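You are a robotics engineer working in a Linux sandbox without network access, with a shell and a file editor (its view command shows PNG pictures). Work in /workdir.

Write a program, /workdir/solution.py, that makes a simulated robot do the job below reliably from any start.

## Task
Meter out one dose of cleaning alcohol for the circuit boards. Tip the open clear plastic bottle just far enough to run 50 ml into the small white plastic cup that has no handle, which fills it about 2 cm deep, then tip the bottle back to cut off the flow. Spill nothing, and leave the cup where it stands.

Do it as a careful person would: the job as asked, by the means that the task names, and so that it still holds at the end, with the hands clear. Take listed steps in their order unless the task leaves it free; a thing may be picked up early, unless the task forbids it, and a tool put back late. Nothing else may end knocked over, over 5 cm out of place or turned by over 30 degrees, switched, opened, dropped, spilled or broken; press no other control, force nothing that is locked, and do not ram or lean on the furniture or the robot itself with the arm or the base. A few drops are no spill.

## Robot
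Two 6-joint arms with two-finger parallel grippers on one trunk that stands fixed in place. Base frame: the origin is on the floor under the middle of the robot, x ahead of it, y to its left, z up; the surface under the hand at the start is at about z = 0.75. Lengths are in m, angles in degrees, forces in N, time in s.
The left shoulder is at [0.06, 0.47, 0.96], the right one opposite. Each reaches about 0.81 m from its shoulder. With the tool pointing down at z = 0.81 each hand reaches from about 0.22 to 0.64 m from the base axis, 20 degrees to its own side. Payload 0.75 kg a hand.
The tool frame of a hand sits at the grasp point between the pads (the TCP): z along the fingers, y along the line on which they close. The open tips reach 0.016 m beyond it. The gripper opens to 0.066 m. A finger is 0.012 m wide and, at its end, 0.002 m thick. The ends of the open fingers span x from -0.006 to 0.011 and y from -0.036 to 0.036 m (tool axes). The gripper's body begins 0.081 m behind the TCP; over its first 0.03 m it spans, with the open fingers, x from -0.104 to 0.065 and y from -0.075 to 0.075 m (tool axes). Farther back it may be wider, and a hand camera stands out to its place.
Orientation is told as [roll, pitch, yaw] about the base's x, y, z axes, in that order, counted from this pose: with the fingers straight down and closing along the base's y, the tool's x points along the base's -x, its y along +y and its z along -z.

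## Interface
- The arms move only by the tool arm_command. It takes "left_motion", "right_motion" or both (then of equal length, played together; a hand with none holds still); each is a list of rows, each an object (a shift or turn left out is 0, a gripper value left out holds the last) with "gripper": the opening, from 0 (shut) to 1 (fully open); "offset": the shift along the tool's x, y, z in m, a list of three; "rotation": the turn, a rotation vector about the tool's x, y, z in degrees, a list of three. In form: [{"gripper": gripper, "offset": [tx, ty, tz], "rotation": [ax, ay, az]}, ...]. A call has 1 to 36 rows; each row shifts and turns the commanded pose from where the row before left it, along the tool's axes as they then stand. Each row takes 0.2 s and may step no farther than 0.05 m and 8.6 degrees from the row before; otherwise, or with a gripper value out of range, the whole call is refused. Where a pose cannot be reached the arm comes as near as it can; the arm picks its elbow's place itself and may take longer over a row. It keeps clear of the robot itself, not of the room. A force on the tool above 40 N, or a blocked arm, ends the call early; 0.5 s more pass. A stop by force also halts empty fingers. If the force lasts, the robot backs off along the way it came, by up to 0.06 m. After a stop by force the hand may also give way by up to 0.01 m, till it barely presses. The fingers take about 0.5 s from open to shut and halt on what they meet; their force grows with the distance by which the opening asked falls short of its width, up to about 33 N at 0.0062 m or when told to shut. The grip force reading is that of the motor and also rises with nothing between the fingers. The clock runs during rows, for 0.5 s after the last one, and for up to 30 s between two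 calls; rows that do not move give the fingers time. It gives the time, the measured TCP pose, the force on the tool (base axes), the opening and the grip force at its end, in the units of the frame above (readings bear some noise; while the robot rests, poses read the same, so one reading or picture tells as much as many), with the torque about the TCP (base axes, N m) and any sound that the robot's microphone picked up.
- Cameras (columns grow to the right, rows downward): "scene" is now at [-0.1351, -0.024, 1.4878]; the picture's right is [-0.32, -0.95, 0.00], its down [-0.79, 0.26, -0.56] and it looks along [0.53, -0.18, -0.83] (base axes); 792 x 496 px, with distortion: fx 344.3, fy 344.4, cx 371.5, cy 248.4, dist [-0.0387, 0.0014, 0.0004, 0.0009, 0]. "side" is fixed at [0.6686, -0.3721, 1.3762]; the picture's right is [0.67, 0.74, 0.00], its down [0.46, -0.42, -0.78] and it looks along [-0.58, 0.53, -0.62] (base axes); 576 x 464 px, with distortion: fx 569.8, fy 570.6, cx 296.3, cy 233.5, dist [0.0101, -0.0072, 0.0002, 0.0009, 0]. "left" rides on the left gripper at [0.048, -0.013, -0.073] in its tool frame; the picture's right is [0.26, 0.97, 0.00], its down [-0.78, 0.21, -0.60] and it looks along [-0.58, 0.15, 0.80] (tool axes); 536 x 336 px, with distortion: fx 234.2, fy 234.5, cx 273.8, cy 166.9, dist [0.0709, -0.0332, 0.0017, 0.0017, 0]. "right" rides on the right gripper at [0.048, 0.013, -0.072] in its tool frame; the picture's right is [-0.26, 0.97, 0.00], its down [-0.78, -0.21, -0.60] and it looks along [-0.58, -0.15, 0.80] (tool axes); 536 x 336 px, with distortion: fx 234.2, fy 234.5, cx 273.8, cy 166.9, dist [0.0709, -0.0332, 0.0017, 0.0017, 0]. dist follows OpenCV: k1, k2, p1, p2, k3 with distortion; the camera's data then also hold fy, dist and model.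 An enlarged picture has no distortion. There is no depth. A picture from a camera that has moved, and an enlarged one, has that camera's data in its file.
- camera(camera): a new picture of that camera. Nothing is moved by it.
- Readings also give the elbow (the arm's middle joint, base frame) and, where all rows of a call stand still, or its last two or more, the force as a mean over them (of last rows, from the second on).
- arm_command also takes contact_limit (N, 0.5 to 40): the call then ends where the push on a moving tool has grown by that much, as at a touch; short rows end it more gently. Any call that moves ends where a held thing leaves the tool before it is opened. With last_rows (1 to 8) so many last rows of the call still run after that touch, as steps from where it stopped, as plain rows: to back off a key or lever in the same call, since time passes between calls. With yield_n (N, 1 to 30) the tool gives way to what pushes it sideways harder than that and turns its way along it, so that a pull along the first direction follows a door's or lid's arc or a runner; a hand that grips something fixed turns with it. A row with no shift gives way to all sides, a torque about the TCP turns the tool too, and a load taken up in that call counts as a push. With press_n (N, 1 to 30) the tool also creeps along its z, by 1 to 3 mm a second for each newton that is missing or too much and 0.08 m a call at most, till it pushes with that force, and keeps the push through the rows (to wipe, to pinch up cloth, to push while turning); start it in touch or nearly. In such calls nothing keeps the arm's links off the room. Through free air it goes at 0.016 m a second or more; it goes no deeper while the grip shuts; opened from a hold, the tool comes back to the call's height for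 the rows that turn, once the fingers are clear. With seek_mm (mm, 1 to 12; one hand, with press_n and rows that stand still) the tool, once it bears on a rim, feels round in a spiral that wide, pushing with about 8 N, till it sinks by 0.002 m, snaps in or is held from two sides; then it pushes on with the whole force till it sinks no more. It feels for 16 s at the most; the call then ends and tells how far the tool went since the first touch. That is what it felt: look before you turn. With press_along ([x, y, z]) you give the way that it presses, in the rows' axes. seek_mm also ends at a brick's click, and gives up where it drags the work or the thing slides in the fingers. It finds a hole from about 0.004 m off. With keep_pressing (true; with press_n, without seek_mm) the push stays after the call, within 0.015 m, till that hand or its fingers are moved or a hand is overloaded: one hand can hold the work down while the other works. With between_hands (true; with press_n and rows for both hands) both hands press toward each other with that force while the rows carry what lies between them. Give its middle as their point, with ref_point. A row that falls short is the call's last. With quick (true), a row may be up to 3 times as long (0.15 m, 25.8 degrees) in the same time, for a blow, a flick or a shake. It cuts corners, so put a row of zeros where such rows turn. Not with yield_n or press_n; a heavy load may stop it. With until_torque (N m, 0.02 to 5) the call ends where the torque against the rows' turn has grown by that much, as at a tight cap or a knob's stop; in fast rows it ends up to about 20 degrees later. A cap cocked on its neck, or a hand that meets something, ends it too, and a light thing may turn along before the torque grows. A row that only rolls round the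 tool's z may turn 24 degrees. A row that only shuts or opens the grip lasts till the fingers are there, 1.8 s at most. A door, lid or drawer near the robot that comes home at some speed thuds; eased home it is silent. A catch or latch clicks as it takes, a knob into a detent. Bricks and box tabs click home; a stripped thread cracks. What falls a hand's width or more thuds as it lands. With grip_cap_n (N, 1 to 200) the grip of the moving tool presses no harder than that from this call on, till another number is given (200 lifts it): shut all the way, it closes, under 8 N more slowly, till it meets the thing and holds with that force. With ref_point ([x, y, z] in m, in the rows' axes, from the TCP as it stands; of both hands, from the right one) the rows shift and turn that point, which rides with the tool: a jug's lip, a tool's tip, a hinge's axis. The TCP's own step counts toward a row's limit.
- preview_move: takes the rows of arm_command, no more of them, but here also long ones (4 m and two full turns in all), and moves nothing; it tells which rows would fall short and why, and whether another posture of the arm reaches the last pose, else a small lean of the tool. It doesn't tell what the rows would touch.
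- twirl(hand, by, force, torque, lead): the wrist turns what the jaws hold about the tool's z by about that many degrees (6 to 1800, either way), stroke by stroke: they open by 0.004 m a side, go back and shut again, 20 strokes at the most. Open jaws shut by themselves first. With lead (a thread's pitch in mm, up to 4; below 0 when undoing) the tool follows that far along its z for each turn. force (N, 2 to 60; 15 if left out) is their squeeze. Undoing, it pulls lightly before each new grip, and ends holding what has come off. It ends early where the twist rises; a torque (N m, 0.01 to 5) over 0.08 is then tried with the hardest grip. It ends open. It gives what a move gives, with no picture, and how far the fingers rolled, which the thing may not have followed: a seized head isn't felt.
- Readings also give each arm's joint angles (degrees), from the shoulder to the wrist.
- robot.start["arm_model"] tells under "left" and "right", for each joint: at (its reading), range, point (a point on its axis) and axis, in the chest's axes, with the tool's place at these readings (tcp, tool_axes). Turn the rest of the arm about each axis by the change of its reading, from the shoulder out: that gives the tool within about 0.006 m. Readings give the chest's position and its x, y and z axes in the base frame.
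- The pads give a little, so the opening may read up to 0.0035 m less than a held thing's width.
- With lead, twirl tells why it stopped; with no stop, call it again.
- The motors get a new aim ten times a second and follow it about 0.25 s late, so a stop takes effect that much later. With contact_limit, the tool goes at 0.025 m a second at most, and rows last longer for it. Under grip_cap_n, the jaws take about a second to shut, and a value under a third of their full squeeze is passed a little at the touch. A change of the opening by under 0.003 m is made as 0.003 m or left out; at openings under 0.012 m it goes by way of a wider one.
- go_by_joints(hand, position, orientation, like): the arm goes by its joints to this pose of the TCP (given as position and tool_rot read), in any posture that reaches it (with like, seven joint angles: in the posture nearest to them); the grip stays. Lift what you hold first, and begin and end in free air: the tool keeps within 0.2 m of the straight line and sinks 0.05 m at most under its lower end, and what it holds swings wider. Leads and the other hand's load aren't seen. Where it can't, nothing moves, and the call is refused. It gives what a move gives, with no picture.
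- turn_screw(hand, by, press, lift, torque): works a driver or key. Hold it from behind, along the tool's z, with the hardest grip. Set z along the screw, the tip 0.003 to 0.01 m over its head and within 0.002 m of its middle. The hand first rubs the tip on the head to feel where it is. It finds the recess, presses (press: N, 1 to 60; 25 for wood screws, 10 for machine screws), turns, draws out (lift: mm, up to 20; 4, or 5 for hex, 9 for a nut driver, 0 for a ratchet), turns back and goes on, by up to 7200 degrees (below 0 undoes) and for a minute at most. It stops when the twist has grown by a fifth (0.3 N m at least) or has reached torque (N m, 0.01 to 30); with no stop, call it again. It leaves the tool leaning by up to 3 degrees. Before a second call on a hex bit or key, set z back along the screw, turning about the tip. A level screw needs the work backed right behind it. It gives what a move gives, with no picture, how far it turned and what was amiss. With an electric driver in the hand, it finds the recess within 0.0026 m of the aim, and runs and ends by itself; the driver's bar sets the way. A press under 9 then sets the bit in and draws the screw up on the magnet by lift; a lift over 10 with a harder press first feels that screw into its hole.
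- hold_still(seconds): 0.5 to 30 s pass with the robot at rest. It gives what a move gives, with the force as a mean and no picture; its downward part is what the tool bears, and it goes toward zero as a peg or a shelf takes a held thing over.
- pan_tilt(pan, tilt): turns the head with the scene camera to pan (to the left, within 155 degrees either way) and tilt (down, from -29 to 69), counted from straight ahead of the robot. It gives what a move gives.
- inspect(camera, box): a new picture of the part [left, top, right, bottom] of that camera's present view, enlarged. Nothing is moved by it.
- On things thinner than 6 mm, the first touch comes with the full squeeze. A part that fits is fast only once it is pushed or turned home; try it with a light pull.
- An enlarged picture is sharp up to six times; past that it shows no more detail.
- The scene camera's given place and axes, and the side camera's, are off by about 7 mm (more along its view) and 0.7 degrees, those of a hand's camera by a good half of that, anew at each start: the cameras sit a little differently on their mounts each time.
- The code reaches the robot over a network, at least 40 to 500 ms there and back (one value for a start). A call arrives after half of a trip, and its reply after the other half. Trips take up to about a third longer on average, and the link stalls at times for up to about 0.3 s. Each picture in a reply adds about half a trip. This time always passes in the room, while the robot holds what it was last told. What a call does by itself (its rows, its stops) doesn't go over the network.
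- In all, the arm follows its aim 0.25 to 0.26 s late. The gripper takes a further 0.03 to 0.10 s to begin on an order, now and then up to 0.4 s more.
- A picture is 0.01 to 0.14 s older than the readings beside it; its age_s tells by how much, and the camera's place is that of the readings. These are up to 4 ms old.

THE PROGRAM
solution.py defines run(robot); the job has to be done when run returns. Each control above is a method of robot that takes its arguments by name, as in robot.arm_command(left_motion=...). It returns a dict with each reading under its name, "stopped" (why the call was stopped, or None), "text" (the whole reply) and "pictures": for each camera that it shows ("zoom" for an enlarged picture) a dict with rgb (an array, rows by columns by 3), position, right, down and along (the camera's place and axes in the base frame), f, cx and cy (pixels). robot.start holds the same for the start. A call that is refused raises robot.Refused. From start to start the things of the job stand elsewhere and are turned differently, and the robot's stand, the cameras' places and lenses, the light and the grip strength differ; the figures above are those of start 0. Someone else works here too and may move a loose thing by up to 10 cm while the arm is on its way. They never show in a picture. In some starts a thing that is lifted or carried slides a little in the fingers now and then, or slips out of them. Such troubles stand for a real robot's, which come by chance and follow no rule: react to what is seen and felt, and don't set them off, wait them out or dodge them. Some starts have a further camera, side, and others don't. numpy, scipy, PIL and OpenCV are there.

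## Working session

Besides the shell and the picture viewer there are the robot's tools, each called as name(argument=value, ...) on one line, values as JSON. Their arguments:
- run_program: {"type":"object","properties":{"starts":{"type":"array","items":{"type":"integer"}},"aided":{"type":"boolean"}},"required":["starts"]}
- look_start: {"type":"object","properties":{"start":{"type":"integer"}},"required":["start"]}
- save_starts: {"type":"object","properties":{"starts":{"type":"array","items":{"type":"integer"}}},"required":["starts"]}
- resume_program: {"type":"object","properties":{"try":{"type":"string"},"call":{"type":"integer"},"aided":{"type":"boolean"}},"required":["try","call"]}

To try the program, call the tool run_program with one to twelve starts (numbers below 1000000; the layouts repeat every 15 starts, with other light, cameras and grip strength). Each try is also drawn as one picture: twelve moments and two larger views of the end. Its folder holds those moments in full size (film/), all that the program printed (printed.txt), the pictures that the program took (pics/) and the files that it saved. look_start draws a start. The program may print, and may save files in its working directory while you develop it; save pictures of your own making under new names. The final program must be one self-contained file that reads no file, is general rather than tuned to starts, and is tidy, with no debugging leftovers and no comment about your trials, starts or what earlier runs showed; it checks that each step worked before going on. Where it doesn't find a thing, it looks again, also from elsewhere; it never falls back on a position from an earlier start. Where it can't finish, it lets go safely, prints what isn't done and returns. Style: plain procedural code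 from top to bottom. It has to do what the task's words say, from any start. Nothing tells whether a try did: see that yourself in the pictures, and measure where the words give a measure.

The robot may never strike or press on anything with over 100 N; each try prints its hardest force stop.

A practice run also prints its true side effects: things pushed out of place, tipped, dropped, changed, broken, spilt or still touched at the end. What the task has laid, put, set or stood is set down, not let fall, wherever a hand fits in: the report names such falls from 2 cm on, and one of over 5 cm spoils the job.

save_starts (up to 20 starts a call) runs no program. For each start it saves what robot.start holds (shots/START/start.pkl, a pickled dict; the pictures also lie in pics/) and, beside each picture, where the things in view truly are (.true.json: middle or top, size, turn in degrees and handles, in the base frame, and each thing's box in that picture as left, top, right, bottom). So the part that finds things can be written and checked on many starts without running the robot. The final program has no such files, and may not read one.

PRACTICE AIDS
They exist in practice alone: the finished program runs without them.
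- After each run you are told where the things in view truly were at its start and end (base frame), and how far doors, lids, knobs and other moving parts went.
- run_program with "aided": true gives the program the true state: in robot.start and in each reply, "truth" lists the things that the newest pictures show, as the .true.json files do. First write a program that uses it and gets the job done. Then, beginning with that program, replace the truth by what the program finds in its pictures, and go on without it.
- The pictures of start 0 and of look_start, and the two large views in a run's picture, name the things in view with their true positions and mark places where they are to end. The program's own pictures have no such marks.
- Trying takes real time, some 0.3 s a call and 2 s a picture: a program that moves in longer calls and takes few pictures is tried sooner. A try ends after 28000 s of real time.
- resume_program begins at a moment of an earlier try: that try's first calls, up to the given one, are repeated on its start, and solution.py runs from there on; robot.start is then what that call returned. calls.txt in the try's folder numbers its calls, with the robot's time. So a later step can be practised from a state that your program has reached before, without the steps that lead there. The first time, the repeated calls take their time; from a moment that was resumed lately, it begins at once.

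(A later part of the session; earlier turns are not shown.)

```bash
cd /workdir/src; cat e_pour.py f_run.py dbg.py y_empty.py; ls ../runs
```

```text
# ---------------------------------------------------------------- the level in the cup

# The heights at which the cup's far wall is read.
WALL_Z = np.arange(0.0, 0.040, 0.00025)
# While the stream stirs it, the liquid's edge shows this much lower than it will settle.
STIRRED = 0.0018
# The strength from which a line on the wall counts.
CLEAR_LINE = 0.8


def inner_radius(height):
    return np.interp(height, [CUP_FLOOR_Z, CUP_H], [CUP_FLOOR_R, CUP_MOUTH_R])


def volume_at(height):
    radius, depth = inner_radius(height), max(height - CUP_FLOOR_Z, 0.0)
    return 1e6 * np.pi / 3 * depth * (CUP_FLOOR_R ** 2 + CUP_FLOOR_R * radius + radius ** 2)


def unroll(picture, foot, axis):
    """Lightness and blueness of the cup's far inner wall, by height and angle."""
    radial = around(125, 235, 220)[0] @ facing(picture, foot, axis).T
    pixels = project(picture, foot + inner_radius(WALL_Z)[:, None, None] * radial + WALL_Z[:, None, None] * axis)
    return np.nan_to_num(np.stack([sample(image, pixels) for image in channels(picture, 0.7)], -1))


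def line_strength(wall):
    """How far a step or a thin line stands out of the picture's grain at each height of the wall.

    It has to run right round: of ten sectors only the weaker seven count, as the stream and shadows cross a few.
    """
    def filtered(width, order):
        return width ** order * gaussian_filter1d(wall, width, axis=0, order=order, mode="nearest")

    marks = np.dstack([4.2 * filtered(1.7, 1) - 1.68 * filtered(4.25, 1), 3.0 * filtered(2.0, 2)])
    marks = marks.reshape(len(WALL_Z), 10, -1, 4)
    grain = np.linalg.norm(np.median(np.abs(marks[:, :, 4:] - marks[:, :, :-4]), 2), axis=2)
    grain = np.hypot(gaussian_filter(grain, (8, 0.7), mode="nearest"), 0.04)
    strength = maximum_filter1d(np.linalg.norm(np.median(marks, 2), axis=2) / grain, 5, axis=0)
    return gaussian_filter1d(np.sort(strength, 1)[:, :7].mean(1), 2)


def level_in(wall, least):
    """The height of the topmost line on the wall that has the least strength or more; 0 if there is none."""
    strength = line_strength(wall)
    peaks = [peak for peak in find_peaks(strength, height=least)[0] if 0.005 < WALL_Z[peak] < 0.038]
    return max((WALL_Z[peak] for peak in peaks if strength[peak] > 0.6 * strength[peaks].max()), default=0.0)


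# ---------------------------------------------------------------- pouring

# About what a further degree of tilt lets out of the bottle.
ML_PER_DEGREE = 5.7
# The tilt near which a bottle that is a third full begins to run, and that at which it is empty.
LEVEL_TILT, EMPTY_TILT = 88.0, 106.0
# The lip is lifted this much as the flow is cut off.
LIFT_AFTER = 0.012


def righted(picture, watch):
    """The watching camera's place corrected so that the cup stands level where the plan has it."""
    turn, shift = watch["turn"], watch["shift"]
    return dict(picture, position=turn @ picture["position"] + shift,
                **{key: turn @ picture[key] for key in ("right", "down", "along")})


def post_watcher(bot, plan):
    """Bring the other hand's camera over the cup, and find the cup in its picture."""
    watcher = OTHER[plan["hand"]]
    swing_to(bot, watcher, plan["watch"])
    bot["robot"].hold_still(seconds=0.5)
    whole = take(bot, watcher)
    foot, axis, share = locate(whole, cup_edges, plan["cup"], UP, 0.048, 0.024, 4.0)
    if share > SURE:
        picture = enlarge(bot, watcher, whole, foot + 0.03 * UP, 0.055)
        foot, axis, share = fit(picture, cup_edges, foot, axis, (0.006, 0.004, 0.002, 0.001, 0.0005), 0.02, 4.0)
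    if share < SURE:
        raise Trouble("the cup is not where it was")
    turn = turn_onto(axis, UP)
    watch = {"camera": watcher, "turn": turn, "shift": plan["cup"] - turn @ foot}
    watch["whole"] = righted(whole, watch)
    return watch


def watch_picture(bot, watch, centre, radius):
    return righted(enlarge(bot, watch["camera"], watch["whole"], centre, radius), watch)


def look_in_cup(bot, plan, watch):
    """A picture of the cup and the lip, and the cup's wall unrolled from a closer one."""
    for _ in range(2):
        picture = watch_picture(bot, watch, watch_centre(plan), 0.068)
        foot, axis, share = fit(picture, cup_edges, plan["cup"], UP, (0.002, 0.001), 0.002, 1.0)
        if share > SURE and np.linalg.norm(np.cross(foot - plan["cup"], unit(foot - picture["position"]))) < 0.004:
            wall = foot + facing(picture, foot, axis) @ [-0.024, 0, 0.019]
            return picture, unroll(watch_picture(bot, watch, wall, 0.03), foot, axis)
    raise Trouble("the cup has been moved")


def tip_pose(plan, tilt, shift, turn):
    """The tool's pose for that tilt, with the bottle shifted and turned about its lip."""
    foot, axes = tipped(plan, tilt)
    lip, fix = lip_place(plan, tilt), turn_by(turn)
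    return hold_pose(plan["held"], lip + fix @ (foot - lip) + shift, fix @ axes)


def tip(bot, plan, tilt, step, shift=np.zeros(3), turn=np.zeros(3)):
    """Tip the bottle about its lip to this tilt, by step a row, and blend in a correction on the way."""
    count = int(max(abs(tilt - plan["tilt"]) / step - 0.01, np.linalg.norm(shift) / 0.005,
                    np.linalg.norm(turn) / 1.5)) + 1
    poses = [tip_pose(plan, plan["tilt"] + share * (tilt - plan["tilt"]), plan["shift"] + share * shift,
                      plan["turn"] + share * turn) for share in np.arange(1, count + 1) / count]
    plan.update(tilt=tilt, shift=plan["shift"] + shift, turn=plan["turn"] + turn)
    try:
        play(bot, plan["hand"], poses)
    except Trouble:
        plan["tilt"] = angle_between(bot["read"][plan["hand"]][1] @ plan["held"][1], UP)
        raise


def lip_error(picture, plan, span):
    """The shift and the turn that would bring the bottle, as the picture shows it, to where it belongs."""
    foot, axes = tipped(plan, plan["tilt"])
    foot, axis, share = locate(picture, bottle_edges, foot, axes[:, 2], span, span, 3.0)
    if share < SURE:
        return None
    lip = foot + BOTTLE_H * axis + MOUTH_R * unit(axis * axis[2] - UP)
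    return lip_place(plan, plan["tilt"]) - lip, turn_of(turn_onto(axis, axes[:, 2]))


def check_reach(bot, plan):
    """Raise unless the arm has the room to tip the bottle all the way as it sits in the hand now."""
    arm, tilts = bot["arm"][plan["hand"]], range(60, 101, 10)
    spare = min(joints_for(arm, tip_pose(plan, tilt, plan["shift"], plan["turn"]))[1] for tilt in tilts)
    if spare < 0.004 or tipping_room(arm, dict(plan, spare=0.0), plan["held"], tilts) < 0:
        raise Awkward("the arm can't tip the bottle far enough from this side")


def line_up(bot, plan, watch):
    """Tip the bottle as far as it can't yet run, and bring the lip over the cup by sight."""
    for tilt, span, slack in ((40, 0.042, 0.02), (58, 0.024, 0.005)):
        tip(bot, plan, tilt, 3.0)
        foot, axes = tipped(plan, tilt)
        for _ in range(7):
            if check_seat(bot, plan) > 0.003:
                tip(bot, plan, tilt, 3.0)
            error = lip_error(watch_picture(bot, watch, foot + 0.09 * axes[:, 2], 0.06 + span), plan, span)
            if error is not None:
                tip(bot, plan, tilt, 3.0, 0.8 * error[0], 0.8 * error[1])
                if np.linalg.norm(error[0]) < slack:
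                    break
        else:
            raise Awkward("the lip could not be lined up over the cup")
    check_reach(bot, plan)


def let_run(bot, plan, watch, rest):
    """Tip on bit by bit, the slower the fuller the cup, till the dose is in or the bottle shifts in the hand.

    As long as the level isn't seen to rise from rest, the bottle goes only a little farther than it has been.
    """
    limit = max(bot["cut"], LEVEL_TILT) + min((DOSE - bot["poured"]) / ML_PER_DEGREE, 5.0)
    running, level = False, 0.0
    while plan["tilt"] < (EMPTY_TILT if running else min(limit, EMPTY_TILT)):
        picture, wall = look_in_cup(bot, plan, watch)
        before, level = level, level_in(wall, bot["least line"])
        bot["risen"] = max(bot["risen"], min(before, level))
        if level > rest + 0.001:
            running, bot["poured"] = True, max(bot["poured"], volume_at(level + STIRRED))
        if bot["poured"] > DOSE - 1.0:
            return
        error = lip_error(picture, plan, 0.009)
        miss = 0.0 if error is None else np.linalg.norm(error[0])
        if (error is None or miss > 0.008) and check_seat(bot, plan) > 0.004:
            return
        if running or plan["tilt"] > max(bot["cut"], LEVEL_TILT - 6) - 4:
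            step, most = np.clip((DOSE - bot["poured"]) / 25, 0.25, 1.0), 0.003
        else:
            step, most = 2.0, 0.006
        tip(bot, plan, plan["tilt"] + step, 1.0, error[0] * min(0.6, most / miss) if miss > 0.005 else np.zeros(3))
        bot["poured"] += running * step * ML_PER_DEGREE / 2
    bot["robot"].hold_still(seconds=1.0)


def level_at_rest(bot, plan, watch):
    """The level as it is seen now. A line lower than the liquid was twice seen to stand is not its edge."""
    level = level_in(np.mean([look_in_cup(bot, plan, watch)[1] for _ in range(2)], 0), bot["least line"])
    return level if level > bot["risen"] - 0.0015 else bot["risen"] + STIRRED


def pour(bot, plan, watch):
    """Let the dose run, tip back, and read the level at rest; top up if it falls short."""
    if "least line" in bot:
        rest = level_at_rest(bot, plan, watch)
    else:
        # The cup is still dry, so the liquid's edge has to outdo whatever shows on its wall now.
        shadows = maximum_filter1d(line_strength(look_in_cup(bot, plan, watch)[1]), 9)
        rest, bot["least line"] = 0.0, np.maximum(1.5 * shadows, CLEAR_LINE)
    for burst in range(8):
        bot["poured"] = volume_at(rest)
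        if bot["poured"] >= DOSE - DOSE_SLACK:
            return
        if burst > 0:
            check_reach(bot, plan)
            tip(bot, plan, plan["tilt"] + 6, 2.0, -LIFT_AFTER * UP)
        let_run(bot, plan, watch, rest)
        bot["cut"] = plan["tilt"]
        tip(bot, plan, plan["tilt"] - 15, 5.0, LIFT_AFTER * UP)
        bot["robot"].hold_still(seconds=1.5)
        rest = level_at_rest(bot, plan, watch)
    raise Trouble("the dose did not come together")

# ---------------------------------------------------------------- the job

def serve(bot, plan):
    """Bring the bottle, which is in the hand, to the cup and pour the dose."""
    carry(bot, plan, hold_pose(plan["held"], *tipped(plan, 0)))
    check_seat(bot, plan)
    watch = post_watcher(bot, plan)
    check_reach(bot, plan)
    line_up(bot, plan, watch)
    pour(bot, plan, watch)


def tidy_up(bot, plan):
    """From wherever the work ended: the bottle upright and set down, both hands parked."""
    hand = plan["hand"]
    for _ in range(5):
        try:
            if plan["tilt"] > 0:
                tip(bot, plan, 0, 3.0)
            if "watch" in plan:
                swing_to(bot, OTHER[hand], park_pose(OTHER[hand]))
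            if plan["stage"] == "holding":
                play(bot, hand, [bot["goal"][hand]])
                if holds_bottle(bot, hand):
                    put_back(bot, plan)
                else:
                    let_go(bot, plan)
            if plan["stage"] == "near":
                withdraw(bot, plan)
            swing_to(bot, hand, park_pose(hand))
            return
        except Trouble as trouble:
            print(f"While tidying up: {trouble}.")
    raise Trouble("the hands could not be brought clear")


def attempt(bot, plan):
    """Take the bottle, pour from it or move it as the plan says, and tidy up."""
    plan.update(stage="clear", tilt=0.0, shift=np.zeros(3), turn=np.zeros(3))
    try:
        close_in(bot, plan)
        pick_up(bot, plan)
        if "target" in plan:
            foot, axis = plan["home"]
            plan.update(home=(foot + plan["target"] - plan["bottle"], axis), bottle=plan["target"])
        else:
            serve(bot, plan)
    except Trouble as trouble:
        print(f"Starting over: {trouble}.")
        if isinstance(trouble, Awkward):
            bot["spare"] = min(bot["spare"] + 0.005, 0.03)
    tidy_up(bot, plan)


def next_plan(bot, bottle, cup):
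    """The plan for what is still to do, with as much of the arms' reach to spare as is wanted or can be had."""
    for share in (1.0, 0.55, 0.15):
        places = {"bottle": bottle, "cup": cup, "spare": share * bot["spare"]}
        if bot["poured"] < DOSE - DOSE_SLACK:
            plan = plan_pour(bot["arm"], places) or plan_relay(bot["arm"], places, take(bot, "scene"))
        else:
            plan = plan_carry(bot["arm"], places, bot["origin"])
        if plan:
            return plan
    raise Trouble("no hand can reach where it has to")


def run(robot):
    start = robot.start
    bot = {"robot": robot, "mount": {}, "gap": {}, "poured": 0.0, "risen": 0.0, "cut": 0.0, "spare": 0.016,
           "arm": {hand: arm_sizes(start, hand) for hand in OTHER},
           "read": {hand: pose_of(start, hand) for hand in OTHER},
           "goal": {hand: pose_of(start, hand) for hand in OTHER}}
    try:
        for hand in OTHER:
            swing_to(bot, hand, park_pose(hand))
            bot["mount"][hand] = camera_mount(start, hand, take(bot, hand))
        for _ in range(14):
            bottle, cup = find_things(bot)
            if bot["poured"] >= DOSE - DOSE_SLACK and np.linalg.norm(bottle - bot["origin"]) < 0.035:
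                print(f"Done: the cup holds about {bot['poured']:.0f} ml, and the bottle stands in its place.")
                return
            attempt(bot, next_plan(bot, bottle, cup))
        raise Trouble("too many attempts went wrong")
    except (Trouble, robot.Refused) as trouble:
        print(f"Not finished: {trouble}. The cup holds about {bot['poured']:.0f} of {DOSE:.0f} ml.")


# DEBUG
import pickle as _pk
np.set_printoptions(precision=1, suppress=True, linewidth=220)
_LOG = []
_B = {}
def _truth(name):
    for t in _B.get('truth', []):
        if t['name'] == name: return t
def _t(): return '%5.1f' % _B['time']
def _wrap(name, after):
    f = globals()[name]
    def g(*a, **k):
        if a and isinstance(a[0], dict) and 'robot' in a[0]: _B['bot'] = a[0]
        r = f(*a, **k); after(r, *a, **k); return r
    globals()[name] = g
def _say(*a):
    with open('log.txt', 'a') as f: print(_t(), *a, file=f)
def _n():
    return _B.get('n', 0)
def _loc(r, *a, **k): _B['share'] = r[2]; _B['seen'] = r
_wrap('let_go', lambda r, bot, plan: _say('let_go', plan['stage']))
_wrap('fit', _loc)
_wrap('take', lambda r, *a: None)
_wrap('camera_mount', lambda r, rep, h, p: _say('lens', h, (r['true'] - r['stated']) * 1000))
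_wrap('find_things', lambda r, b: _say('found', r[0] * 1000, r[1] * 1000))
_wrap('on_table', lambda r, *a: _say('on_table', a[1], a[3].__name__, None if r is None else r * 1000, '%.2f' % _B['share']))
def _plan(r, *a):
    _B['plan'] = r; _say('plan', {k: r[k] * 1000 if k == 'target' else r[k] for k in ('hand', 'azimuth', 'toward', 'twist', 'target', 'spare') if k in r})
_wrap('next_plan', _plan)
def _lv(r, w, least):
    E = line_strength(w); m = (WALL_Z > .005) & (WALL_Z < .038)
    _LOG[-1].update(wall=w.astype(np.float16), level=r)
    _say('LEVEL', len(_LOG) - 1, 'tilt %.2f z %.2f(%.1f) ml %.1f' % (_B['plan']['tilt'], r * 1000, np.interp(r, WALL_Z, E) if r else E[m].max(), volume_at(r)))
_wrap('level_in', _lv)
def _sb(r, bot, hand, *a):
    p, R = bot['read'][hand]; t = _truth('alcohol bottle')
    _say('bottle', 'tool', (r[0] + GRIP_Z * r[1] - p) @ R * 1000, 'ang', turn_of(turn_onto(level_grip()[1], r[1] @ R)), '%.2f' % _B['share'], 'sag', (p - bot['goal'][hand][0]) * 1000,
         'gap', bot['gap'][hand], 'F', _B[hand + '_contact_force'], t and (t['centre'], t['tilt']))
_wrap('see_bottle', _sb)
def _sg(r, bot, hand, held):
    t = _truth('alcohol bottle'); f, a = r
    _say('grip z %.1f' % (-f @ a * 1000), (f - a * (f @ a)) * 1000, turn_of(turn_onto(level_grip()[1], a)), '%.2f' % _B['share'], 'gap', bot['gap'][hand], _B[hand + '_grip_force'], t and (t['centre'], t['tilt']))
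_wrap('see_grip', _sg)
_wrap('post_watcher', lambda r, bot, plan: _say('watch', 'turn', turn_of(r['turn']), 'off', (r['turn'].T @ (plan['cup'] - r['shift']) - plan['cup']) * 1000, '%.2f' % _B['share']))
def _wp(r, bot, watch, *a):
    p = _B['plan']
    _LOG.append(dict(picture=dict(r, rgb=cv2.imencode('.png', r['rgb'])[1]), time=_B['time'], plan={k: p[k] for k in p}, truth=_truth('alcohol bottle'), cup=_truth('weighing cup')))
_wrap('watch_picture', _wp)
def _le(r, pic, plan, span):
    t = _truth('alcohol bottle'); Z = rz(plan['toward'])
    _say('lip', len(_LOG) - 1, 'tilt %.1f' % plan['tilt'], r and (r[0] @ Z * 1000, r[1] @ Z), '%.2f' % _B['share'], 'fix', plan['shift'] * 1000, plan['turn'], t and t['tilt'], t and r and ('ERR', (_B['seen'][0] + 0.069 * _B['seen'][1] - plan['cup'] - np.array(t['centre']) + np.r_[_B['cup'][:2], .75]) @ Z * 1000, '%.1f' % angle_between(_B['seen'][1], UP)))
_wrap('lip_error', _le)
_wrap('put_back', lambda r, bot, plan: _say('put', (bot['read'][plan['hand']][0] - grip_for(plan, plan['held'], *plan['home'])[0]) * 1000, (bot['read'][plan['hand']][0] - bot['goal'][plan['hand']][0]) * 1000))
class _Spy:
    def __init__(s, r): s.r = r; s.start = r.start; s.Refused = r.Refused; _B['time'] = 0
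    def __getattr__(s, n):
        def g(**k):
            r = getattr(s.r, n)(**k)
            _B.update({k: v for k, v in r.items() if k in ('time', 'left_contact_force', 'right_contact_force', 'left_grip_force', 'right_grip_force') or (k == 'truth' and r.get('pictures'))})
            if _truth('weighing cup'): _B['cup'] = _truth('weighing cup')['centre']
            if n == 'arm_command' and ('short' in r['text'] or 'reach' in r['text'] or 'sound' in r['text'] or r['stopped']): _say('TEXT', [l for l in r['text'].splitlines() if not l.startswith(('left_', 'right_', 'chest', 'head', 'time'))])
            return r
        return g
_run = run
def run(robot):
    try: _run(_Spy(robot))
    finally: _pk.dump(_LOG, open('log.pkl', 'wb'))
ARM = b"\x80\x04\x95%\x01\x00\x00\x00\x00\x00\x00}\x94(\x8c\x08shoulder\x94\x8c\x16numpy._core.multiarray\x94\x8c\x0c_reconstruct\x94\x93\x94\x8c\x05numpy\x94\x8c\x07ndarray\x94\x93\x94K\x00\x85\x94C\x01b\x94\x87\x94R\x94(K\x01K\x03\x85\x94h\x05\x8c\x05dtype\x94\x93\x94\x8c\x02f8\x94\x89\x88\x87\x94R\x94(K\x03\x8c\x01<\x94NNNJ\xff\xff\xff\xffJ\xff\xff\xff\xffK\x00t\x94b\x89C\x18\x96\x90\x0fz6\xab\xae?P\xfc\x18s\xd7\x12\xde?}\xd0\xb3Y\xf5\xb9\xee?\x94t\x94b\x8c\x05upper\x94h\x02\x8c\x06scalar\x94\x93\x94h\x11C\x082R\x87\xbd\xca\x93\xd3?\x94\x86\x94R\x94\x8c\x04fore\x94h\x18h\x11C\x08\x9d\xfd\x03t:2\xd3?\x94\x86\x94R\x94\x8c\x04hand\x94h\x18h\x11C\x08\x06\xaf\x87j\xbc\x93\xc9?\x94\x86\x94R\x94\x8c\x05raise\x94h\x18h\x11C\x08'\xbaS\xb9\xd3\xb0S@\x94\x86\x94R\x94u."

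def run(robot):
    start = robot.start
    st = robot.hold_still(seconds=0.5)
    bot = {"robot": robot, "mount": {}, "gap": {},
           "read": {hand: pose_of(st, hand) for hand in OTHER},
           "goal": {hand: pose_of(st, hand) for hand in OTHER}}
    r = robot.camera(camera="scene")
    cup = [t for t in r["truth"] if t["name"] == "weighing cup"][0]
    print(cup)
    c = np.array([cup["centre"][0], cup["centre"][1], TABLE])
    hand = "left"
    R = aim(-60, 90)
    rim = c + (CUP_H - 0.010) * UP + 0.036 * R[:, 1]
    play(bot, hand, line(bot["goal"][hand], (rim + 0.08 * UP, R), 0.02, 4), gripper=0.7)
    steer(bot, hand, (rim + 0.04 * UP, R))
    steer(bot, hand, (rim, R))
    play(bot, hand, [bot["goal"][hand]] * 2, gripper=0.0, grip_cap_n=20)
    move(bot, hand, (rim + 0.16 * UP, R), 0.01)
    import pickle
    arm = pickle.loads(ARM)
    last = bot["goal"][hand]
    j = joints_for(arm, last)[0]
    poses = []
    for k in np.linspace(0, 1, 70)[1:]:
        pose = links(arm, j + k * (np.array([-60, 25, j[2] + 25, 125, 80, j[5]]) - j))[2]
        poses += line(last, pose, 0.03, 6)
        last = pose
    play(bot, hand, poses)
    print(bot["read"][hand][1][:, 2])
    robot.hold_still(seconds=6)
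    print([t for t in robot.camera(camera=hand)["truth"] if t["name"] == "weighing cup"])
002_start0
003_start0
004_start0
005_start0
006_start21
006_start22
006_start23
006_start24
006_start25
006_start26
006_start27
006_start28
007_start0
008_start0
009_start0
009_start1
010_start0
010_start1
010_start5
011_start0
011_start10
011_start3
011_start6
011_start7
012_start0
013_start0
014_start5
015_start1
015_start10
015_start13
015_start2
015_start5
015_start7
016_start0
016_start13
016_start5
017_start30
017_start32
017_start33
017_start34
017_start36
017_start38
017_start39
017_start41
018_start32
018_start33
018_start42
018_start44
```

```bash
cd /workdir; cat dev/lv.sh; for r in 33 32 42 44; do echo == $r; cat runs/018_start$r/printed.txt; sh dev/lv.sh 018_start$r | cut -c1-1500; done
```

```text
#!/bin/sh
# brief level log
awk '/LEVEL/{printf "%s:%s/%s ", $3,$5,$7; next} /plan|TEXT/{print "\n" substr($0,1,150)}' /workdir/runs/$1/log.txt; echo
== 33
Done: the cup holds about 47 ml, and the bottle stands in its place.

 11.0 plan {'hand': 'left', 'azimuth': -80, 'toward': -30, 'twist': 30, 'spare': 0.032}
6:58.00/0.00(0.3) 8:60.00/0.00(0.3) 10:62.00/0.00(0.3) 12:64.00/0.00(0.3) 14:66.00/0.00(0.3) 16:68.00/0.00(0.3) 18:70.00/0.00(0.3) 20:72.00/0.00(0.3) 22:74.00/0.00(0.3) 24:76.00/0.00(0.3) 26:78.00/0.00(0.3) 28:80.00/0.00(0.3) 30:81.00/0.00(0.3) 32:82.00/0.00(0.3) 34:83.00/0.00(0.3) 36:84.00/0.00(0.3) 38:85.00/0.00(0.3) 40:86.00/0.00(0.3) 42:87.00/0.00(0.3) 44:88.00/0.00(0.6) 46:89.00/7.00(1.0) 48:90.00/10.00(1.4) 50:91.00/12.50(1.5) 52:91.85/14.75(2.2) 54:92.45/16.50(2.0) 56:92.85/17.75(1.9) 58:93.11/19.25(3.8) 60:93.36/20.25(4.4) 64:78.36/20.75(4.1) 
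== 32
Starting over: the left arm was stopped (stopped in row 11 (left hand): the held thing left the tool; the commanded pose is now the measured one).
Starting over: the bottle has slid in the fingers.
Done: the cup holds about 49 ml, and the bottle stands in its place.

  9.8 plan {'hand': 'left', 'azimuth': -80, 'toward': -90, 'twist': 30, 'spare': 0.032}

 38.4 TEXT ["left joints allow a turn about the tool's z of: [80.0, -260.0]", 'stopped in row 11 (left hand): the held thing left the tool; the comman

 51.5 plan {'hand': 'left', 'azimuth': -80, 'toward': -90, 'twist': 30, 'spare': 0.032}

104.9 plan {'hand': 'left', 'azimuth': -80, 'toward': -90, 'twist': 30, 'spare': 0.032}
6:58.00/0.00(0.4) 8:60.00/0.00(0.4) 10:62.00/0.00(0.3) 12:64.00/0.00(0.4) 14:66.00/0.00(0.4) 16:68.00/0.00(0.3) 18:70.00/0.00(0.5) 20:72.00/0.00(0.4) 22:74.00/0.00(0.4) 24:76.00/0.00(0.3) 26:78.00/0.00(0.3) 28:80.00/0.00(0.4) 30:81.00/0.00(0.4) 32:82.00/0.00(0.4) 34:83.00/0.00(0.3) 36:84.00/0.00(0.4) 38:85.00/0.00(0.3) 40:86.00/0.00(0.4) 42:87.00/0.00(0.4) 44:88.00/0.00(0.4) 46:89.00/0.00(1.0) 48:90.00/0.00(0.9) 50:91.00/9.50(1.1) 52:92.00/12.50(1.2) 54:92.85/13.50(1.7) 56:93.58/16.25(1.4) 58:94.02/17.50(1.8) 60:94.31/18.25(1.4) 62:94.56/18.75(2.3) 64:94.81/19.75(1.4) 68:79.81/21.50(3.8) 
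== 42
Done: the cup holds about 48 ml, and the bottle stands in its place.

 10.9 plan {'hand': 'left', 'azimuth': -70, 'toward': -45, 'twist': 30, 'spare': 0.032}
5:58.00/0.00(0.3) 7:60.00/0.00(0.3) 9:62.00/0.00(0.3) 11:64.00/0.00(0.3) 13:66.00/0.00(0.3) 15:68.00/0.00(0.4) 17:70.00/0.00(0.4) 19:72.00/0.00(0.3) 21:74.00/0.00(0.3) 23:76.00/0.00(0.3) 25:78.00/0.00(0.3) 27:80.00/0.00(0.3) 29:81.00/0.00(0.4) 31:82.00/0.00(0.3) 33:83.00/0.00(0.3) 35:84.00/0.00(0.4) 37:85.00/0.00(0.4) 39:86.00/0.00(0.3) 41:87.00/0.00(0.3) 43:88.00/0.00(0.3) 45:89.00/0.00(0.4) 47:90.00/0.00(0.4) 49:91.00/7.75(1.0) 51:92.00/10.00(1.2) 53:93.00/12.00(1.4) 55:93.90/14.50(1.3) 57:94.53/16.00(1.4) 59:94.99/17.25(1.5) 61:95.31/18.00(1.8) 63:95.56/18.75(1.1) 65:95.81/20.00(1.8) 69:80.81/21.25(3.6) 
== 44
Done: the cup holds about 53 ml, and the bottle stands in its place.

  9.5 plan {'hand': 'left', 'azimuth': -90, 'toward': -30, 'twist': 30, 'spare': 0.032}
5:58.00/0.00(0.3) 7:60.00/0.00(0.3) 9:62.00/0.00(0.3) 11:64.00/0.00(0.3) 13:66.00/0.00(0.3) 15:68.00/0.00(0.3) 17:70.00/0.00(0.3) 19:72.00/0.00(0.3) 21:74.00/0.00(0.3) 23:76.00/0.00(0.3) 25:78.00/0.00(0.3) 27:80.00/0.00(0.3) 29:81.00/0.00(0.3) 31:82.00/0.00(0.3) 33:83.00/0.00(0.3) 35:84.00/0.00(0.3) 37:85.00/0.00(0.3) 39:86.00/0.00(0.3) 41:87.00/0.00(0.3) 43:88.00/0.00(0.4) 45:89.00/6.00(1.0) 47:90.00/8.75(1.5) 49:91.00/11.25(1.7) 51:91.98/14.00(1.9) 53:92.66/17.50(2.1) 55:92.95/19.25(1.5) 57:93.20/19.50(2.7) 59:93.45/20.75(2.2) 63:78.45/22.75(4.0) 
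```

run_program(starts=[106,112,100,109,103,110], aided=false)

```text
start 106: the program ran to its end; ended at 156 s after 159 calls; force stops 0; side effects: none; picture: runs/019_start106/film.png
truly, at the start (base frame, m): alcohol bottle middle [0.298, -0.096, 0.819], turned 34.0 degrees; weighing cup middle [0.377, 0.072, 0.778], turned -98.0 degrees; lid middle [0.4, -0.2, 0.758], turned -90.0 degrees; circuit board middle [0.555, -0.295, 0.762], turned -86.0 degrees; steel dish middle [0.582, -0.17, 0.766], turned -90.0 degrees; charger switch middle [0.61, -0.072, 0.774], turned to -0.0 degrees (shut 0.0, open 40.0); cell charger middle [0.575, -0.035, 0.764], turned -95.0 degrees; circuit board middle [0.665, -0.275, 0.762], turned -103.0 degrees; rechargeable cell middle [0.567, 0.173, 0.761], turned -106.0 degrees; test button middle [0.577, 0.061, 0.769], slid to -0.0 (shut 0.0, open 0.003); solder reel middle [0.635, -0.375, 0.773], turned -90.0 degrees; rechargeable cell middle [0.574, 0.197, 0.761], turned -100.0 degrees; cell tester middle [0.582, 0.082, 0.764], turned -81.0 degrees; rechargeable cell middle [0.575, 0.227, 0.761], turned -104.0 degrees; solder reel stand middle [0.66, -0.375, 0.775], turned -83.0 degrees; cell tray middle [0.576, 0.212, 0.755], turned -101.0 degrees
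truly, at the end (base frame, m): alcohol bottle middle [0.298, -0.098, 0.819], turned 34.0 degrees; weighing cup middle [0.377, 0.072, 0.778], turned -98.0 degrees; lid middle [0.4, -0.2, 0.758], turned -90.0 degrees; pliers middle [0.55, 0.375, 0.758], turned -76.0 degrees; wide clear box lid middle [0.375, 0.731, 0.928], turned -89.0 degrees; circuit board middle [0.555, -0.295, 0.762], turned -86.0 degrees; keypad double zero key middle [0.544, 0.502, 0.77], slid to -0.0 (shut 0.0, open 0.003); keypad dot key middle [0.544, 0.521, 0.77], slid to -0.0 (shut 0.0, open 0.003); keypad ok key middle [0.563, 0.503, 0.77], slid to -0.0 (shut 0.0, open 0.003); keypad three key middle [0.563, 0.522, 0.77], slid to -0.0 (shut 0.0, open 0.003); keypad zero key middle [0.543, 0.55, 0.77], slid to -0.0 (shut 0.0, open 0.003); rechargeable cell middle [0.575, 0.227, 0.761], turned -104.0 degrees; rechargeable cell middle [0.587, 0.25, 0.761], turned -97.0 degrees; keypad equals key middle [0.582, 0.503, 0.77], slid to -0.0 (shut 0.0, open 0.003); brass wool pot middle [0.545, -0.56, 0.768], turned -90.0 degrees; keypad six key middle [0.582, 0.522, 0.77], slid to -0.0 (shut 0.0, open 0.003)
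truly, parts that move: charger switch turns from 0 (shut) to 40 (open) degrees: -0 at the start, -0 to -0 on the way, -0 at the end; test button slides from 0 (shut) to 3 (open) mm: -0 at the start, -0 to -0 on the way, -0 at the end; keypad double zero key slides from 0 (shut) to 3 (open) mm: -0 at the start, -0 to -0 on the way, -0 at the end; keypad dot key slides from 0 (shut) to 3 (open) mm: -0 at the start, -0 to -0 on the way, -0 at the end; keypad ok key slides from 0 (shut) to 3 (open) mm: -0 at the start, -0 to -0 on the way, -0 at the end; keypad three key slides from 0 (shut) to 3 (open) mm: -0 at the start, -0 to -0 on the way, -0 at the end; keypad zero key slides from 0 (shut) to 3 (open) mm: -0 at the start, -0 to -0 on the way, -0 at the end; keypad equals key slides from 0 (shut) to 3 (open) mm: -0 at the start, -0 to -0 on the way, -0 at the end
Done: the cup holds about 48 ml, and the bottle stands in its place.

start 112: the program ran to its end; ended at 163 s after 164 calls; force stops 0; side effects: none; picture: runs/019_start112/film.png
truly, at the start (base frame, m): alcohol bottle middle [0.487, -0.14, 0.819], turned 160.0 degrees; weighing cup middle [0.46, 0.114, 0.778], turned 61.0 degrees; lid middle [0.45, -0.25, 0.758], turned -90.0 degrees; second charger bay spring contact middle [0.585, -0.108, 0.772], slid to -0.0 (shut 0.0, open 0.002); first charger bay spring contact middle [0.59, -0.056, 0.772], slid to -0.0 (shut 0.0, open 0.002)
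truly, at the end (base frame, m): alcohol bottle middle [0.489, -0.138, 0.819], turned 161.0 degrees; weighing cup middle [0.46, 0.114, 0.778], turned 61.0 degrees; lid middle [0.45, -0.25, 0.758], turned -90.0 degrees; wide clear box lid middle [0.425, 0.681, 0.928], turned -89.0 degrees; pliers middle [0.6, 0.325, 0.758], turned -76.0 degrees; circuit board middle [0.605, -0.345, 0.762], turned -86.0 degrees; keypad double zero key middle [0.594, 0.452, 0.77], slid to -0.0 (shut 0.0, open 0.003); wide clear box middle [0.425, 0.681, 0.85], turned -89.0 degrees; keypad dot key middle [0.594, 0.471, 0.77], slid to -0.0 (shut 0.0, open 0.003); keypad zero key middle [0.594, 0.5, 0.77], slid to -0.0 (shut 0.0, open 0.003); keypad ok key middle [0.613, 0.453, 0.77], slid to -0.0 (shut 0.0, open 0.003); keypad three key middle [0.613, 0.472, 0.77], slid to -0.0 (shut 0.0, open 0.003); keypad two key middle [0.613, 0.491, 0.77], slid to -0.0 (shut 0.0, open 0.003); keypad equals key middle [0.632, 0.453, 0.77], slid to -0.0 (shut 0.0, open 0.003)
truly, parts that move: second charger bay spring contact slides from 0 (shut) to 2 (open) mm: -0 at the start, -0 to -0 on the way, -0 at the end; first charger bay spring contact slides from 0 (shut) to 2 (open) mm: -0 at the start, -0 to -0 on the way, -0 at the end; keypad double zero key slides from 0 (shut) to 3 (open) mm: -0 at the start, -0 to -0 on the way, -0 at the end; keypad dot key slides from 0 (shut) to 3 (open) mm: -0 at the start, -0 to -0 on the way, -0 at the end; keypad zero key slides from 0 (shut) to 3 (open) mm: -0 at the start, -0 to -0 on the way, -0 at the end; forward arrow key slides from 0 (shut) to 3 (open) mm: -0 at the start, -0 to -0 on the way, -0 at the end; keypad equals key slides from 0 (shut)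 to 3 (open) mm: -0 at the start, -0 to -0 on the way, -0 at the end; keypad ok key slides from 0 (shut) to 3 (open) mm: -0 at the start, -0 to -0 on the way, -0 at the end
Done: the cup holds about 49 ml, and the bottle stands in its place.

start 100: the program ran to its end; ended at 143 s after 152 calls; force stops 0; side effects: none; picture: runs/019_start100/film.png
truly, at the start (base frame, m): alcohol bottle middle [0.47, -0.149, 0.819], turned -143.0 degrees; weighing cup middle [0.487, 0.184, 0.778], turned -46.0 degrees; lid middle [0.45, -0.25, 0.758], turned -90.0 degrees; cell charger middle [0.625, -0.085, 0.764], turned -95.0 degrees; test button middle [0.627, 0.011, 0.769], slid to -0.0 (shut 0.0, open 0.003); charger switch middle [0.66, -0.122, 0.774], turned to -0.0 degrees (shut 0.0, open 40.0); steel dish middle [0.632, -0.22, 0.766], turned -90.0 degrees; cell tester middle [0.632, 0.032, 0.764], turned -81.0 degrees; rechargeable cell middle [0.617, 0.123, 0.761], turned -106.0 degrees; rechargeable cell middle [0.624, 0.147, 0.761], turned -100.0 degrees; rechargeable cell middle [0.625, 0.176, 0.761], turned -104.0 degrees; cell tray middle [0.626, 0.161, 0.755], turned -101.0 degrees; rechargeable cell middle [0.637, 0.199, 0.761], turned -97.0 degrees; pliers middle [0.6, 0.325, 0.758], turned -76.0 degrees; circuit board middle [0.605, -0.345, 0.762], turned -86.0 degrees
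truly, at the end (base frame, m): alcohol bottle middle [0.469, -0.152, 0.819], turned -144.0 degrees; weighing cup middle [0.487, 0.184, 0.778], turned -46.0 degrees; lid middle [0.45, -0.25, 0.758], turned -90.0 degrees; wide clear box lid middle [0.425, 0.681, 0.928], turned -89.0 degrees; pliers middle [0.6, 0.325, 0.758], turned -76.0 degrees; keypad double zero key middle [0.594, 0.452, 0.77], slid to -0.0 (shut 0.0, open 0.003); circuit board middle [0.605, -0.345, 0.762], turned -86.0 degrees; keypad dot key middle [0.594, 0.471, 0.77], slid to -0.0 (shut 0.0, open 0.003); wide clear box middle [0.425, 0.681, 0.85], turned -89.0 degrees; keypad zero key middle [0.594, 0.5, 0.77], slid to -0.0 (shut 0.0, open 0.003); keypad ok key middle [0.613, 0.453, 0.77], slid to -0.0 (shut 0.0, open 0.003); keypad three key middle [0.613, 0.472, 0.77], slid to -0.0 (shut 0.0, open 0.003); keypad two key middle [0.613, 0.491, 0.77], slid to -0.0 (shut 0.0, open 0.003); forward arrow key middle [0.593, 0.533, 0.77], slid to -0.0 (shut 0.0, open 0.003); keypad equals key middle [0.632, 0.453, 0.77], slid to -0.0 (shut 0.0, open 0.003)
truly, parts that move: test button slides from 0 (shut) to 3 (open) mm: -0 at the start, -0 to -0 on the way, -0 at the end; charger switch turns from 0 (shut) to 40 (open) degrees: -0 at the start, -0 to -0 on the way, -0 at the end; keypad double zero key slides from 0 (shut) to 3 (open) mm: -0 at the start, -0 to -0 on the way, -0 at the end; keypad dot key slides from 0 (shut) to 3 (open) mm: -0 at the start, -0 to -0 on the way, -0 at the end; keypad zero key slides from 0 (shut) to 3 (open) mm: -0 at the start, -0 to -0 on the way, -0 at the end; keypad ok key slides from 0 (shut) to 3 (open) mm: -0 at the start, -0 to -0 on the way, -0 at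 the end; keypad three key slides from 0 (shut) to 3 (open) mm: -0 at the start, -0 to -0 on the way, -0 at the end; keypad two key slides from 0 (shut) to 3 (open) mm: -0 at the start, -0 to -0 on the way, -0 at the end
Done: the cup holds about 51 ml, and the bottle stands in its place.

start 109: the program ran to its end; ended at 174 s after 236 calls; force stops 0; side effects: none; picture: runs/019_start109/film.png
truly, at the start (base frame, m): alcohol bottle middle [0.365, 0.036, 0.819], turned -110.0 degrees; weighing cup middle [0.437, 0.157, 0.778], turned 42.0 degrees; lid middle [0.4, -0.2, 0.758], turned -90.0 degrees; cell charger middle [0.575, -0.035, 0.764], turned -95.0 degrees; charger switch middle [0.61, -0.072, 0.774], turned to -0.0 degrees (shut 0.0, open 40.0); steel dish middle [0.582, -0.17, 0.766], turned -90.0 degrees; test button middle [0.577, 0.061, 0.769], slid to -0.0 (shut 0.0, open 0.003); cell tester middle [0.582, 0.082, 0.764], turned -81.0 degrees; circuit board middle [0.555, -0.295, 0.762], turned -86.0 degrees; rechargeable cell middle [0.567, 0.173, 0.761], turned -106.0 degrees; rechargeable cell middle [0.574, 0.197, 0.761], turned -100.0 degrees; kitchen scale tare button middle [0.7, 0.021, 0.769], slid to -0.0 (shut 0.0, open 0.002); pliers middle [0.55, 0.375, 0.758], turned -76.0 degrees; cell tray middle [0.576, 0.211, 0.755], turned -101.0 degrees; rechargeable cell middle [0.575, 0.226, 0.761], turned -104.0 degrees
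truly, at the end (base frame, m): alcohol bottle middle [0.358, 0.031, 0.819], turned -114.0 degrees; weighing cup middle [0.437, 0.157, 0.778], turned 42.0 degrees; lid middle [0.4, -0.2, 0.758], turned -90.0 degrees; pliers middle [0.55, 0.375, 0.758], turned -76.0 degrees; circuit board middle [0.555, -0.295, 0.762], turned -86.0 degrees; wide clear box lid middle [0.375, 0.731, 0.928], turned -89.0 degrees; keypad double zero key middle [0.544, 0.502, 0.77], slid to -0.0 (shut 0.0, open 0.003); keypad dot key middle [0.544, 0.521, 0.77], slid to -0.0 (shut 0.0, open 0.003); keypad ok key middle [0.563, 0.503, 0.77], slid to -0.0 (shut 0.0, open 0.003); keypad three key middle [0.563, 0.522, 0.77], slid to -0.0 (shut 0.0, open 0.003); rechargeable cell middle [0.575, 0.226, 0.761], turned -104.0 degrees; rechargeable cell middle [0.587, 0.249, 0.761], turned -97.0 degrees; brass wool pot middle [0.545, -0.56, 0.768], turned -90.0 degrees; keypad equals key middle [0.582, 0.503, 0.77], slid to -0.0 (shut 0.0, open 0.003); rechargeable cell middle [0.574, 0.197, 0.761], turned -100.0 degrees; keypad six key middle [0.582, 0.522, 0.77], slid to -0.0 (shut 0.0, open 0.003)
truly, parts that move: charger switch turns from 0 (shut) to 40 (open) degrees: -0 at the start, -0 to -0 on the way, -0 at the end; test button slides from 0 (shut) to 3 (open) mm: -0 at the start, -0 to -0 on the way, -0 at the end; kitchen scale tare button slides from 0 (shut) to 2 (open) mm: -0 at the start, -0 to -0 on the way, -0 at the end; keypad double zero key slides from 0 (shut) to 3 (open) mm: -0 at the start, -0 to -0 on the way, -0 at the end; keypad dot key slides from 0 (shut) to 3 (open) mm: -0 at the start, -0 to -0 on the way, -0 at the end; keypad ok key slides from 0 (shut) to 3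 (open) mm: -0 at the start, -0 to -0 on the way, -0 at the end; keypad three key slides from 0 (shut) to 3 (open) mm: -0 at the start, -0 to -0 on the way, -0 at the end; keypad zero key slides from 0 (shut) to 3 (open) mm: -0 at the start, -0 to -0 on the way, -0 at the end
Starting over: the bottle has slid in the fingers.
Done: the cup holds about 46 ml, and the bottle stands in its place.

start 103: the program ran to its end; ended at 221 s after 169 calls; force stops 0; side effects: none; picture: runs/019_start103/film.png
truly, at the start (base frame, m): alcohol bottle middle [0.477, -0.215, 0.819], turned 157.0 degrees; weighing cup middle [0.307, 0.006, 0.778], turned 90.0 degrees; test button middle [0.577, 0.011, 0.769], slid to -0.0 (shut 0.0, open 0.003); cell tester middle [0.582, 0.032, 0.764], turned -81.0 degrees; rechargeable cell middle [0.567, 0.123, 0.761], turned -106.0 degrees; rechargeable cell middle [0.574, 0.147, 0.761], turned -100.0 degrees; cell charger middle [0.575, -0.085, 0.764], turned -95.0 degrees; rechargeable cell middle [0.575, 0.176, 0.761], turned -104.0 degrees; cell tray middle [0.576, 0.161, 0.755], turned -101.0 degrees; rechargeable cell middle [0.587, 0.199, 0.761], turned -97.0 degrees; lid middle [0.4, -0.25, 0.758], turned -90.0 degrees; charger switch middle [0.61, -0.122, 0.774], turned to -0.0 degrees (shut 0.0, open 40.0); steel dish middle [0.582, -0.22, 0.766], turned -90.0 degrees; kitchen scale tare button middle [0.7, -0.029, 0.769], slid to -0.0 (shut 0.0, open 0.002); pliers middle [0.55, 0.325, 0.758], turned -76.0 degrees
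truly, at the end (base frame, m): alcohol bottle middle [0.48, -0.214, 0.819], turned 158.0 degrees; weighing cup middle [0.307, 0.006, 0.778], turned 90.0 degrees; lid middle [0.4, -0.25, 0.758], turned -90.0 degrees; wide clear box lid middle [0.375, 0.681, 0.928], turned -89.0 degrees; pliers middle [0.55, 0.325, 0.758], turned -76.0 degrees; keypad double zero key middle [0.544, 0.452, 0.77], slid to -0.0 (shut 0.0, open 0.003); circuit board middle [0.555, -0.345, 0.762], turned -86.0 degrees; keypad dot key middle [0.544, 0.471, 0.77], slid to -0.0 (shut 0.0, open 0.003); keypad ok key middle [0.563, 0.453, 0.77], slid to -0.0 (shut 0.0, open 0.003); keypad zero key middle [0.544, 0.5, 0.77], slid to -0.0 (shut 0.0, open 0.003); keypad three key middle [0.563, 0.472, 0.77], slid to -0.0 (shut 0.0, open 0.003); wide clear box middle [0.375, 0.681, 0.85], turned -89.0 degrees; keypad two key middle [0.563, 0.491, 0.77], slid to -0.0 (shut 0.0, open 0.003); keypad equals key middle [0.582, 0.453, 0.77], slid to -0.0 (shut 0.0, open 0.003); forward arrow key middle [0.543, 0.533, 0.77], slid to -0.0 (shut 0.0, open 0.003); keypad one key middle [0.562, 0.51, 0.77], slid to -0.0 (shut 0.0, open 0.003)
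truly, parts that move: test button slides from 0 (shut) to 3 (open) mm: -0 at the start, -0 to -0 on the way, -0 at the end; charger switch turns from 0 (shut) to 40 (open) degrees: -0 at the start, -0 to -0 on the way, -0 at the end; kitchen scale tare button slides from 0 (shut) to 2 (open) mm: -0 at the start, -0 to -0 on the way, -0 at the end; keypad double zero key slides from 0 (shut) to 3 (open) mm: -0 at the start, -0 to -0 on the way, -0 at the end; keypad dot key slides from 0 (shut) to 3 (open) mm: -0 at the start, -0 to -0 on the way, -0 at the end; keypad ok key slides from 0 (shut) to 3 (open) mm: -0 at the start, -0 to -0 on the way, -0 at the end; keypad zero key slides from 0 (shut) to 3 (open) mm: -0 at the start, -0 to -0 on the way, -0 at the end; keypad three key slides from 0 (shut) to 3 (open) mm: -0 at the start, -0 to -0 on the way, -0 at the end
Done: the cup holds about 48 ml, and the bottle stands in its place.

start 110: the program ran to its end; ended at 130 s after 168 calls; force stops 0; side effects: none; picture: runs/019_start110/film.png
truly, at the start (base frame, m): alcohol bottle middle [0.473, -0.258, 0.819], turned -40.0 degrees; weighing cup middle [0.312, -0.051, 0.778], turned -167.0 degrees; rechargeable cell middle [0.567, 0.073, 0.761], turned -106.0 degrees; test button middle [0.577, -0.039, 0.769], slid to -0.0 (shut 0.0, open 0.003); cell tester middle [0.582, -0.018, 0.764], turned -81.0 degrees; rechargeable cell middle [0.574, 0.097, 0.761], turned -100.0 degrees; rechargeable cell middle [0.575, 0.126, 0.761], turned -104.0 degrees; cell tray middle [0.576, 0.111, 0.755], turned -101.0 degrees; rechargeable cell middle [0.587, 0.149, 0.761], turned -97.0 degrees; cell charger middle [0.575, -0.135, 0.764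], turned -95.0 degrees; charger switch middle [0.61, -0.172, 0.774], turned to -0.0 degrees (shut 0.0, open 40.0); lid middle [0.4, -0.3, 0.758], turned -90.0 degrees; pliers middle [0.55, 0.275, 0.758], turned -76.0 degrees; kitchen scale tare button middle [0.7, -0.079, 0.769], slid to -0.0 (shut 0.0, open 0.002); mug middle [0.66, 0.25, 0.797], turned -50.0 degrees; steel dish middle [0.582, -0.27, 0.766], turned -90.0 degrees
truly, at the end (base frame, m): alcohol bottle middle [0.477, -0.259, 0.819], turned -40.0 degrees; weighing cup middle [0.312, -0.051, 0.778], turned -167.0 degrees; wide clear box lid middle [0.375, 0.631, 0.928], turned -89.0 degrees; lid middle [0.4, -0.3, 0.758], turned -90.0 degrees; wide clear box middle [0.375, 0.631, 0.85], turned -89.0 degrees; keypad double zero key middle [0.544, 0.402, 0.77], slid to -0.0 (shut 0.0, open 0.003); keypad dot key middle [0.544, 0.421, 0.77], slid to -0.0 (shut 0.0, open 0.003); keypad zero key middle [0.544, 0.45, 0.77], slid to -0.0 (shut 0.0, open 0.003); circuit board middle [0.555, -0.395, 0.762], turned -86.0 degrees; keypad ok key middle [0.563, 0.403, 0.77], slid to -0.0 (shut 0.0, open 0.003); pliers middle [0.55, 0.275, 0.758], turned -76.0 degrees; keypad three key middle [0.563, 0.422, 0.77], slid to -0.0 (shut 0.0, open 0.003); forward arrow key middle [0.543, 0.483, 0.77], slid to -0.0 (shut 0.0, open 0.003); keypad two key middle [0.563, 0.441, 0.77], slid to -0.0 (shut 0.0, open 0.003); keypad one key middle [0.562, 0.46, 0.77], slid to -0.0 (shut 0.0, open 0.003); down arrow key middle [0.543, 0.502, 0.77], slid to -0.0 (shut 0.0, open 0.003)
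truly, parts that move: test button slides from 0 (shut) to 3 (open) mm: -0 at the start, -0 to -0 on the way, -0 at the end; charger switch turns from 0 (shut) to 40 (open) degrees: -0 at the start, -0 to -0 on the way, -0 at the end; kitchen scale tare button slides from 0 (shut) to 2 (open) mm: -0 at the start, -0 to -0 on the way, -0 at the end; keypad double zero key slides from 0 (shut) to 3 (open) mm: -0 at the start, -0 to -0 on the way, -0 at the end; keypad dot key slides from 0 (shut) to 3 (open) mm: -0 at the start, -0 to -0 on the way, -0 at the end; keypad zero key slides from 0 (shut) to 3 (open) mm: -0 at the start, -0 to -0 on the way, -0 at the end; keypad ok key slides from 0 (shut) to 3 (open) mm: -0 at the start, -0 to -0 on the way, -0 at the end; keypad three key slides from 0 (shut) to 3 (open) mm: -0 at the start, -0 to -0 on the way, -0 at the end
Done: the cup holds about 51 ml, and the bottle stands in its place.
```

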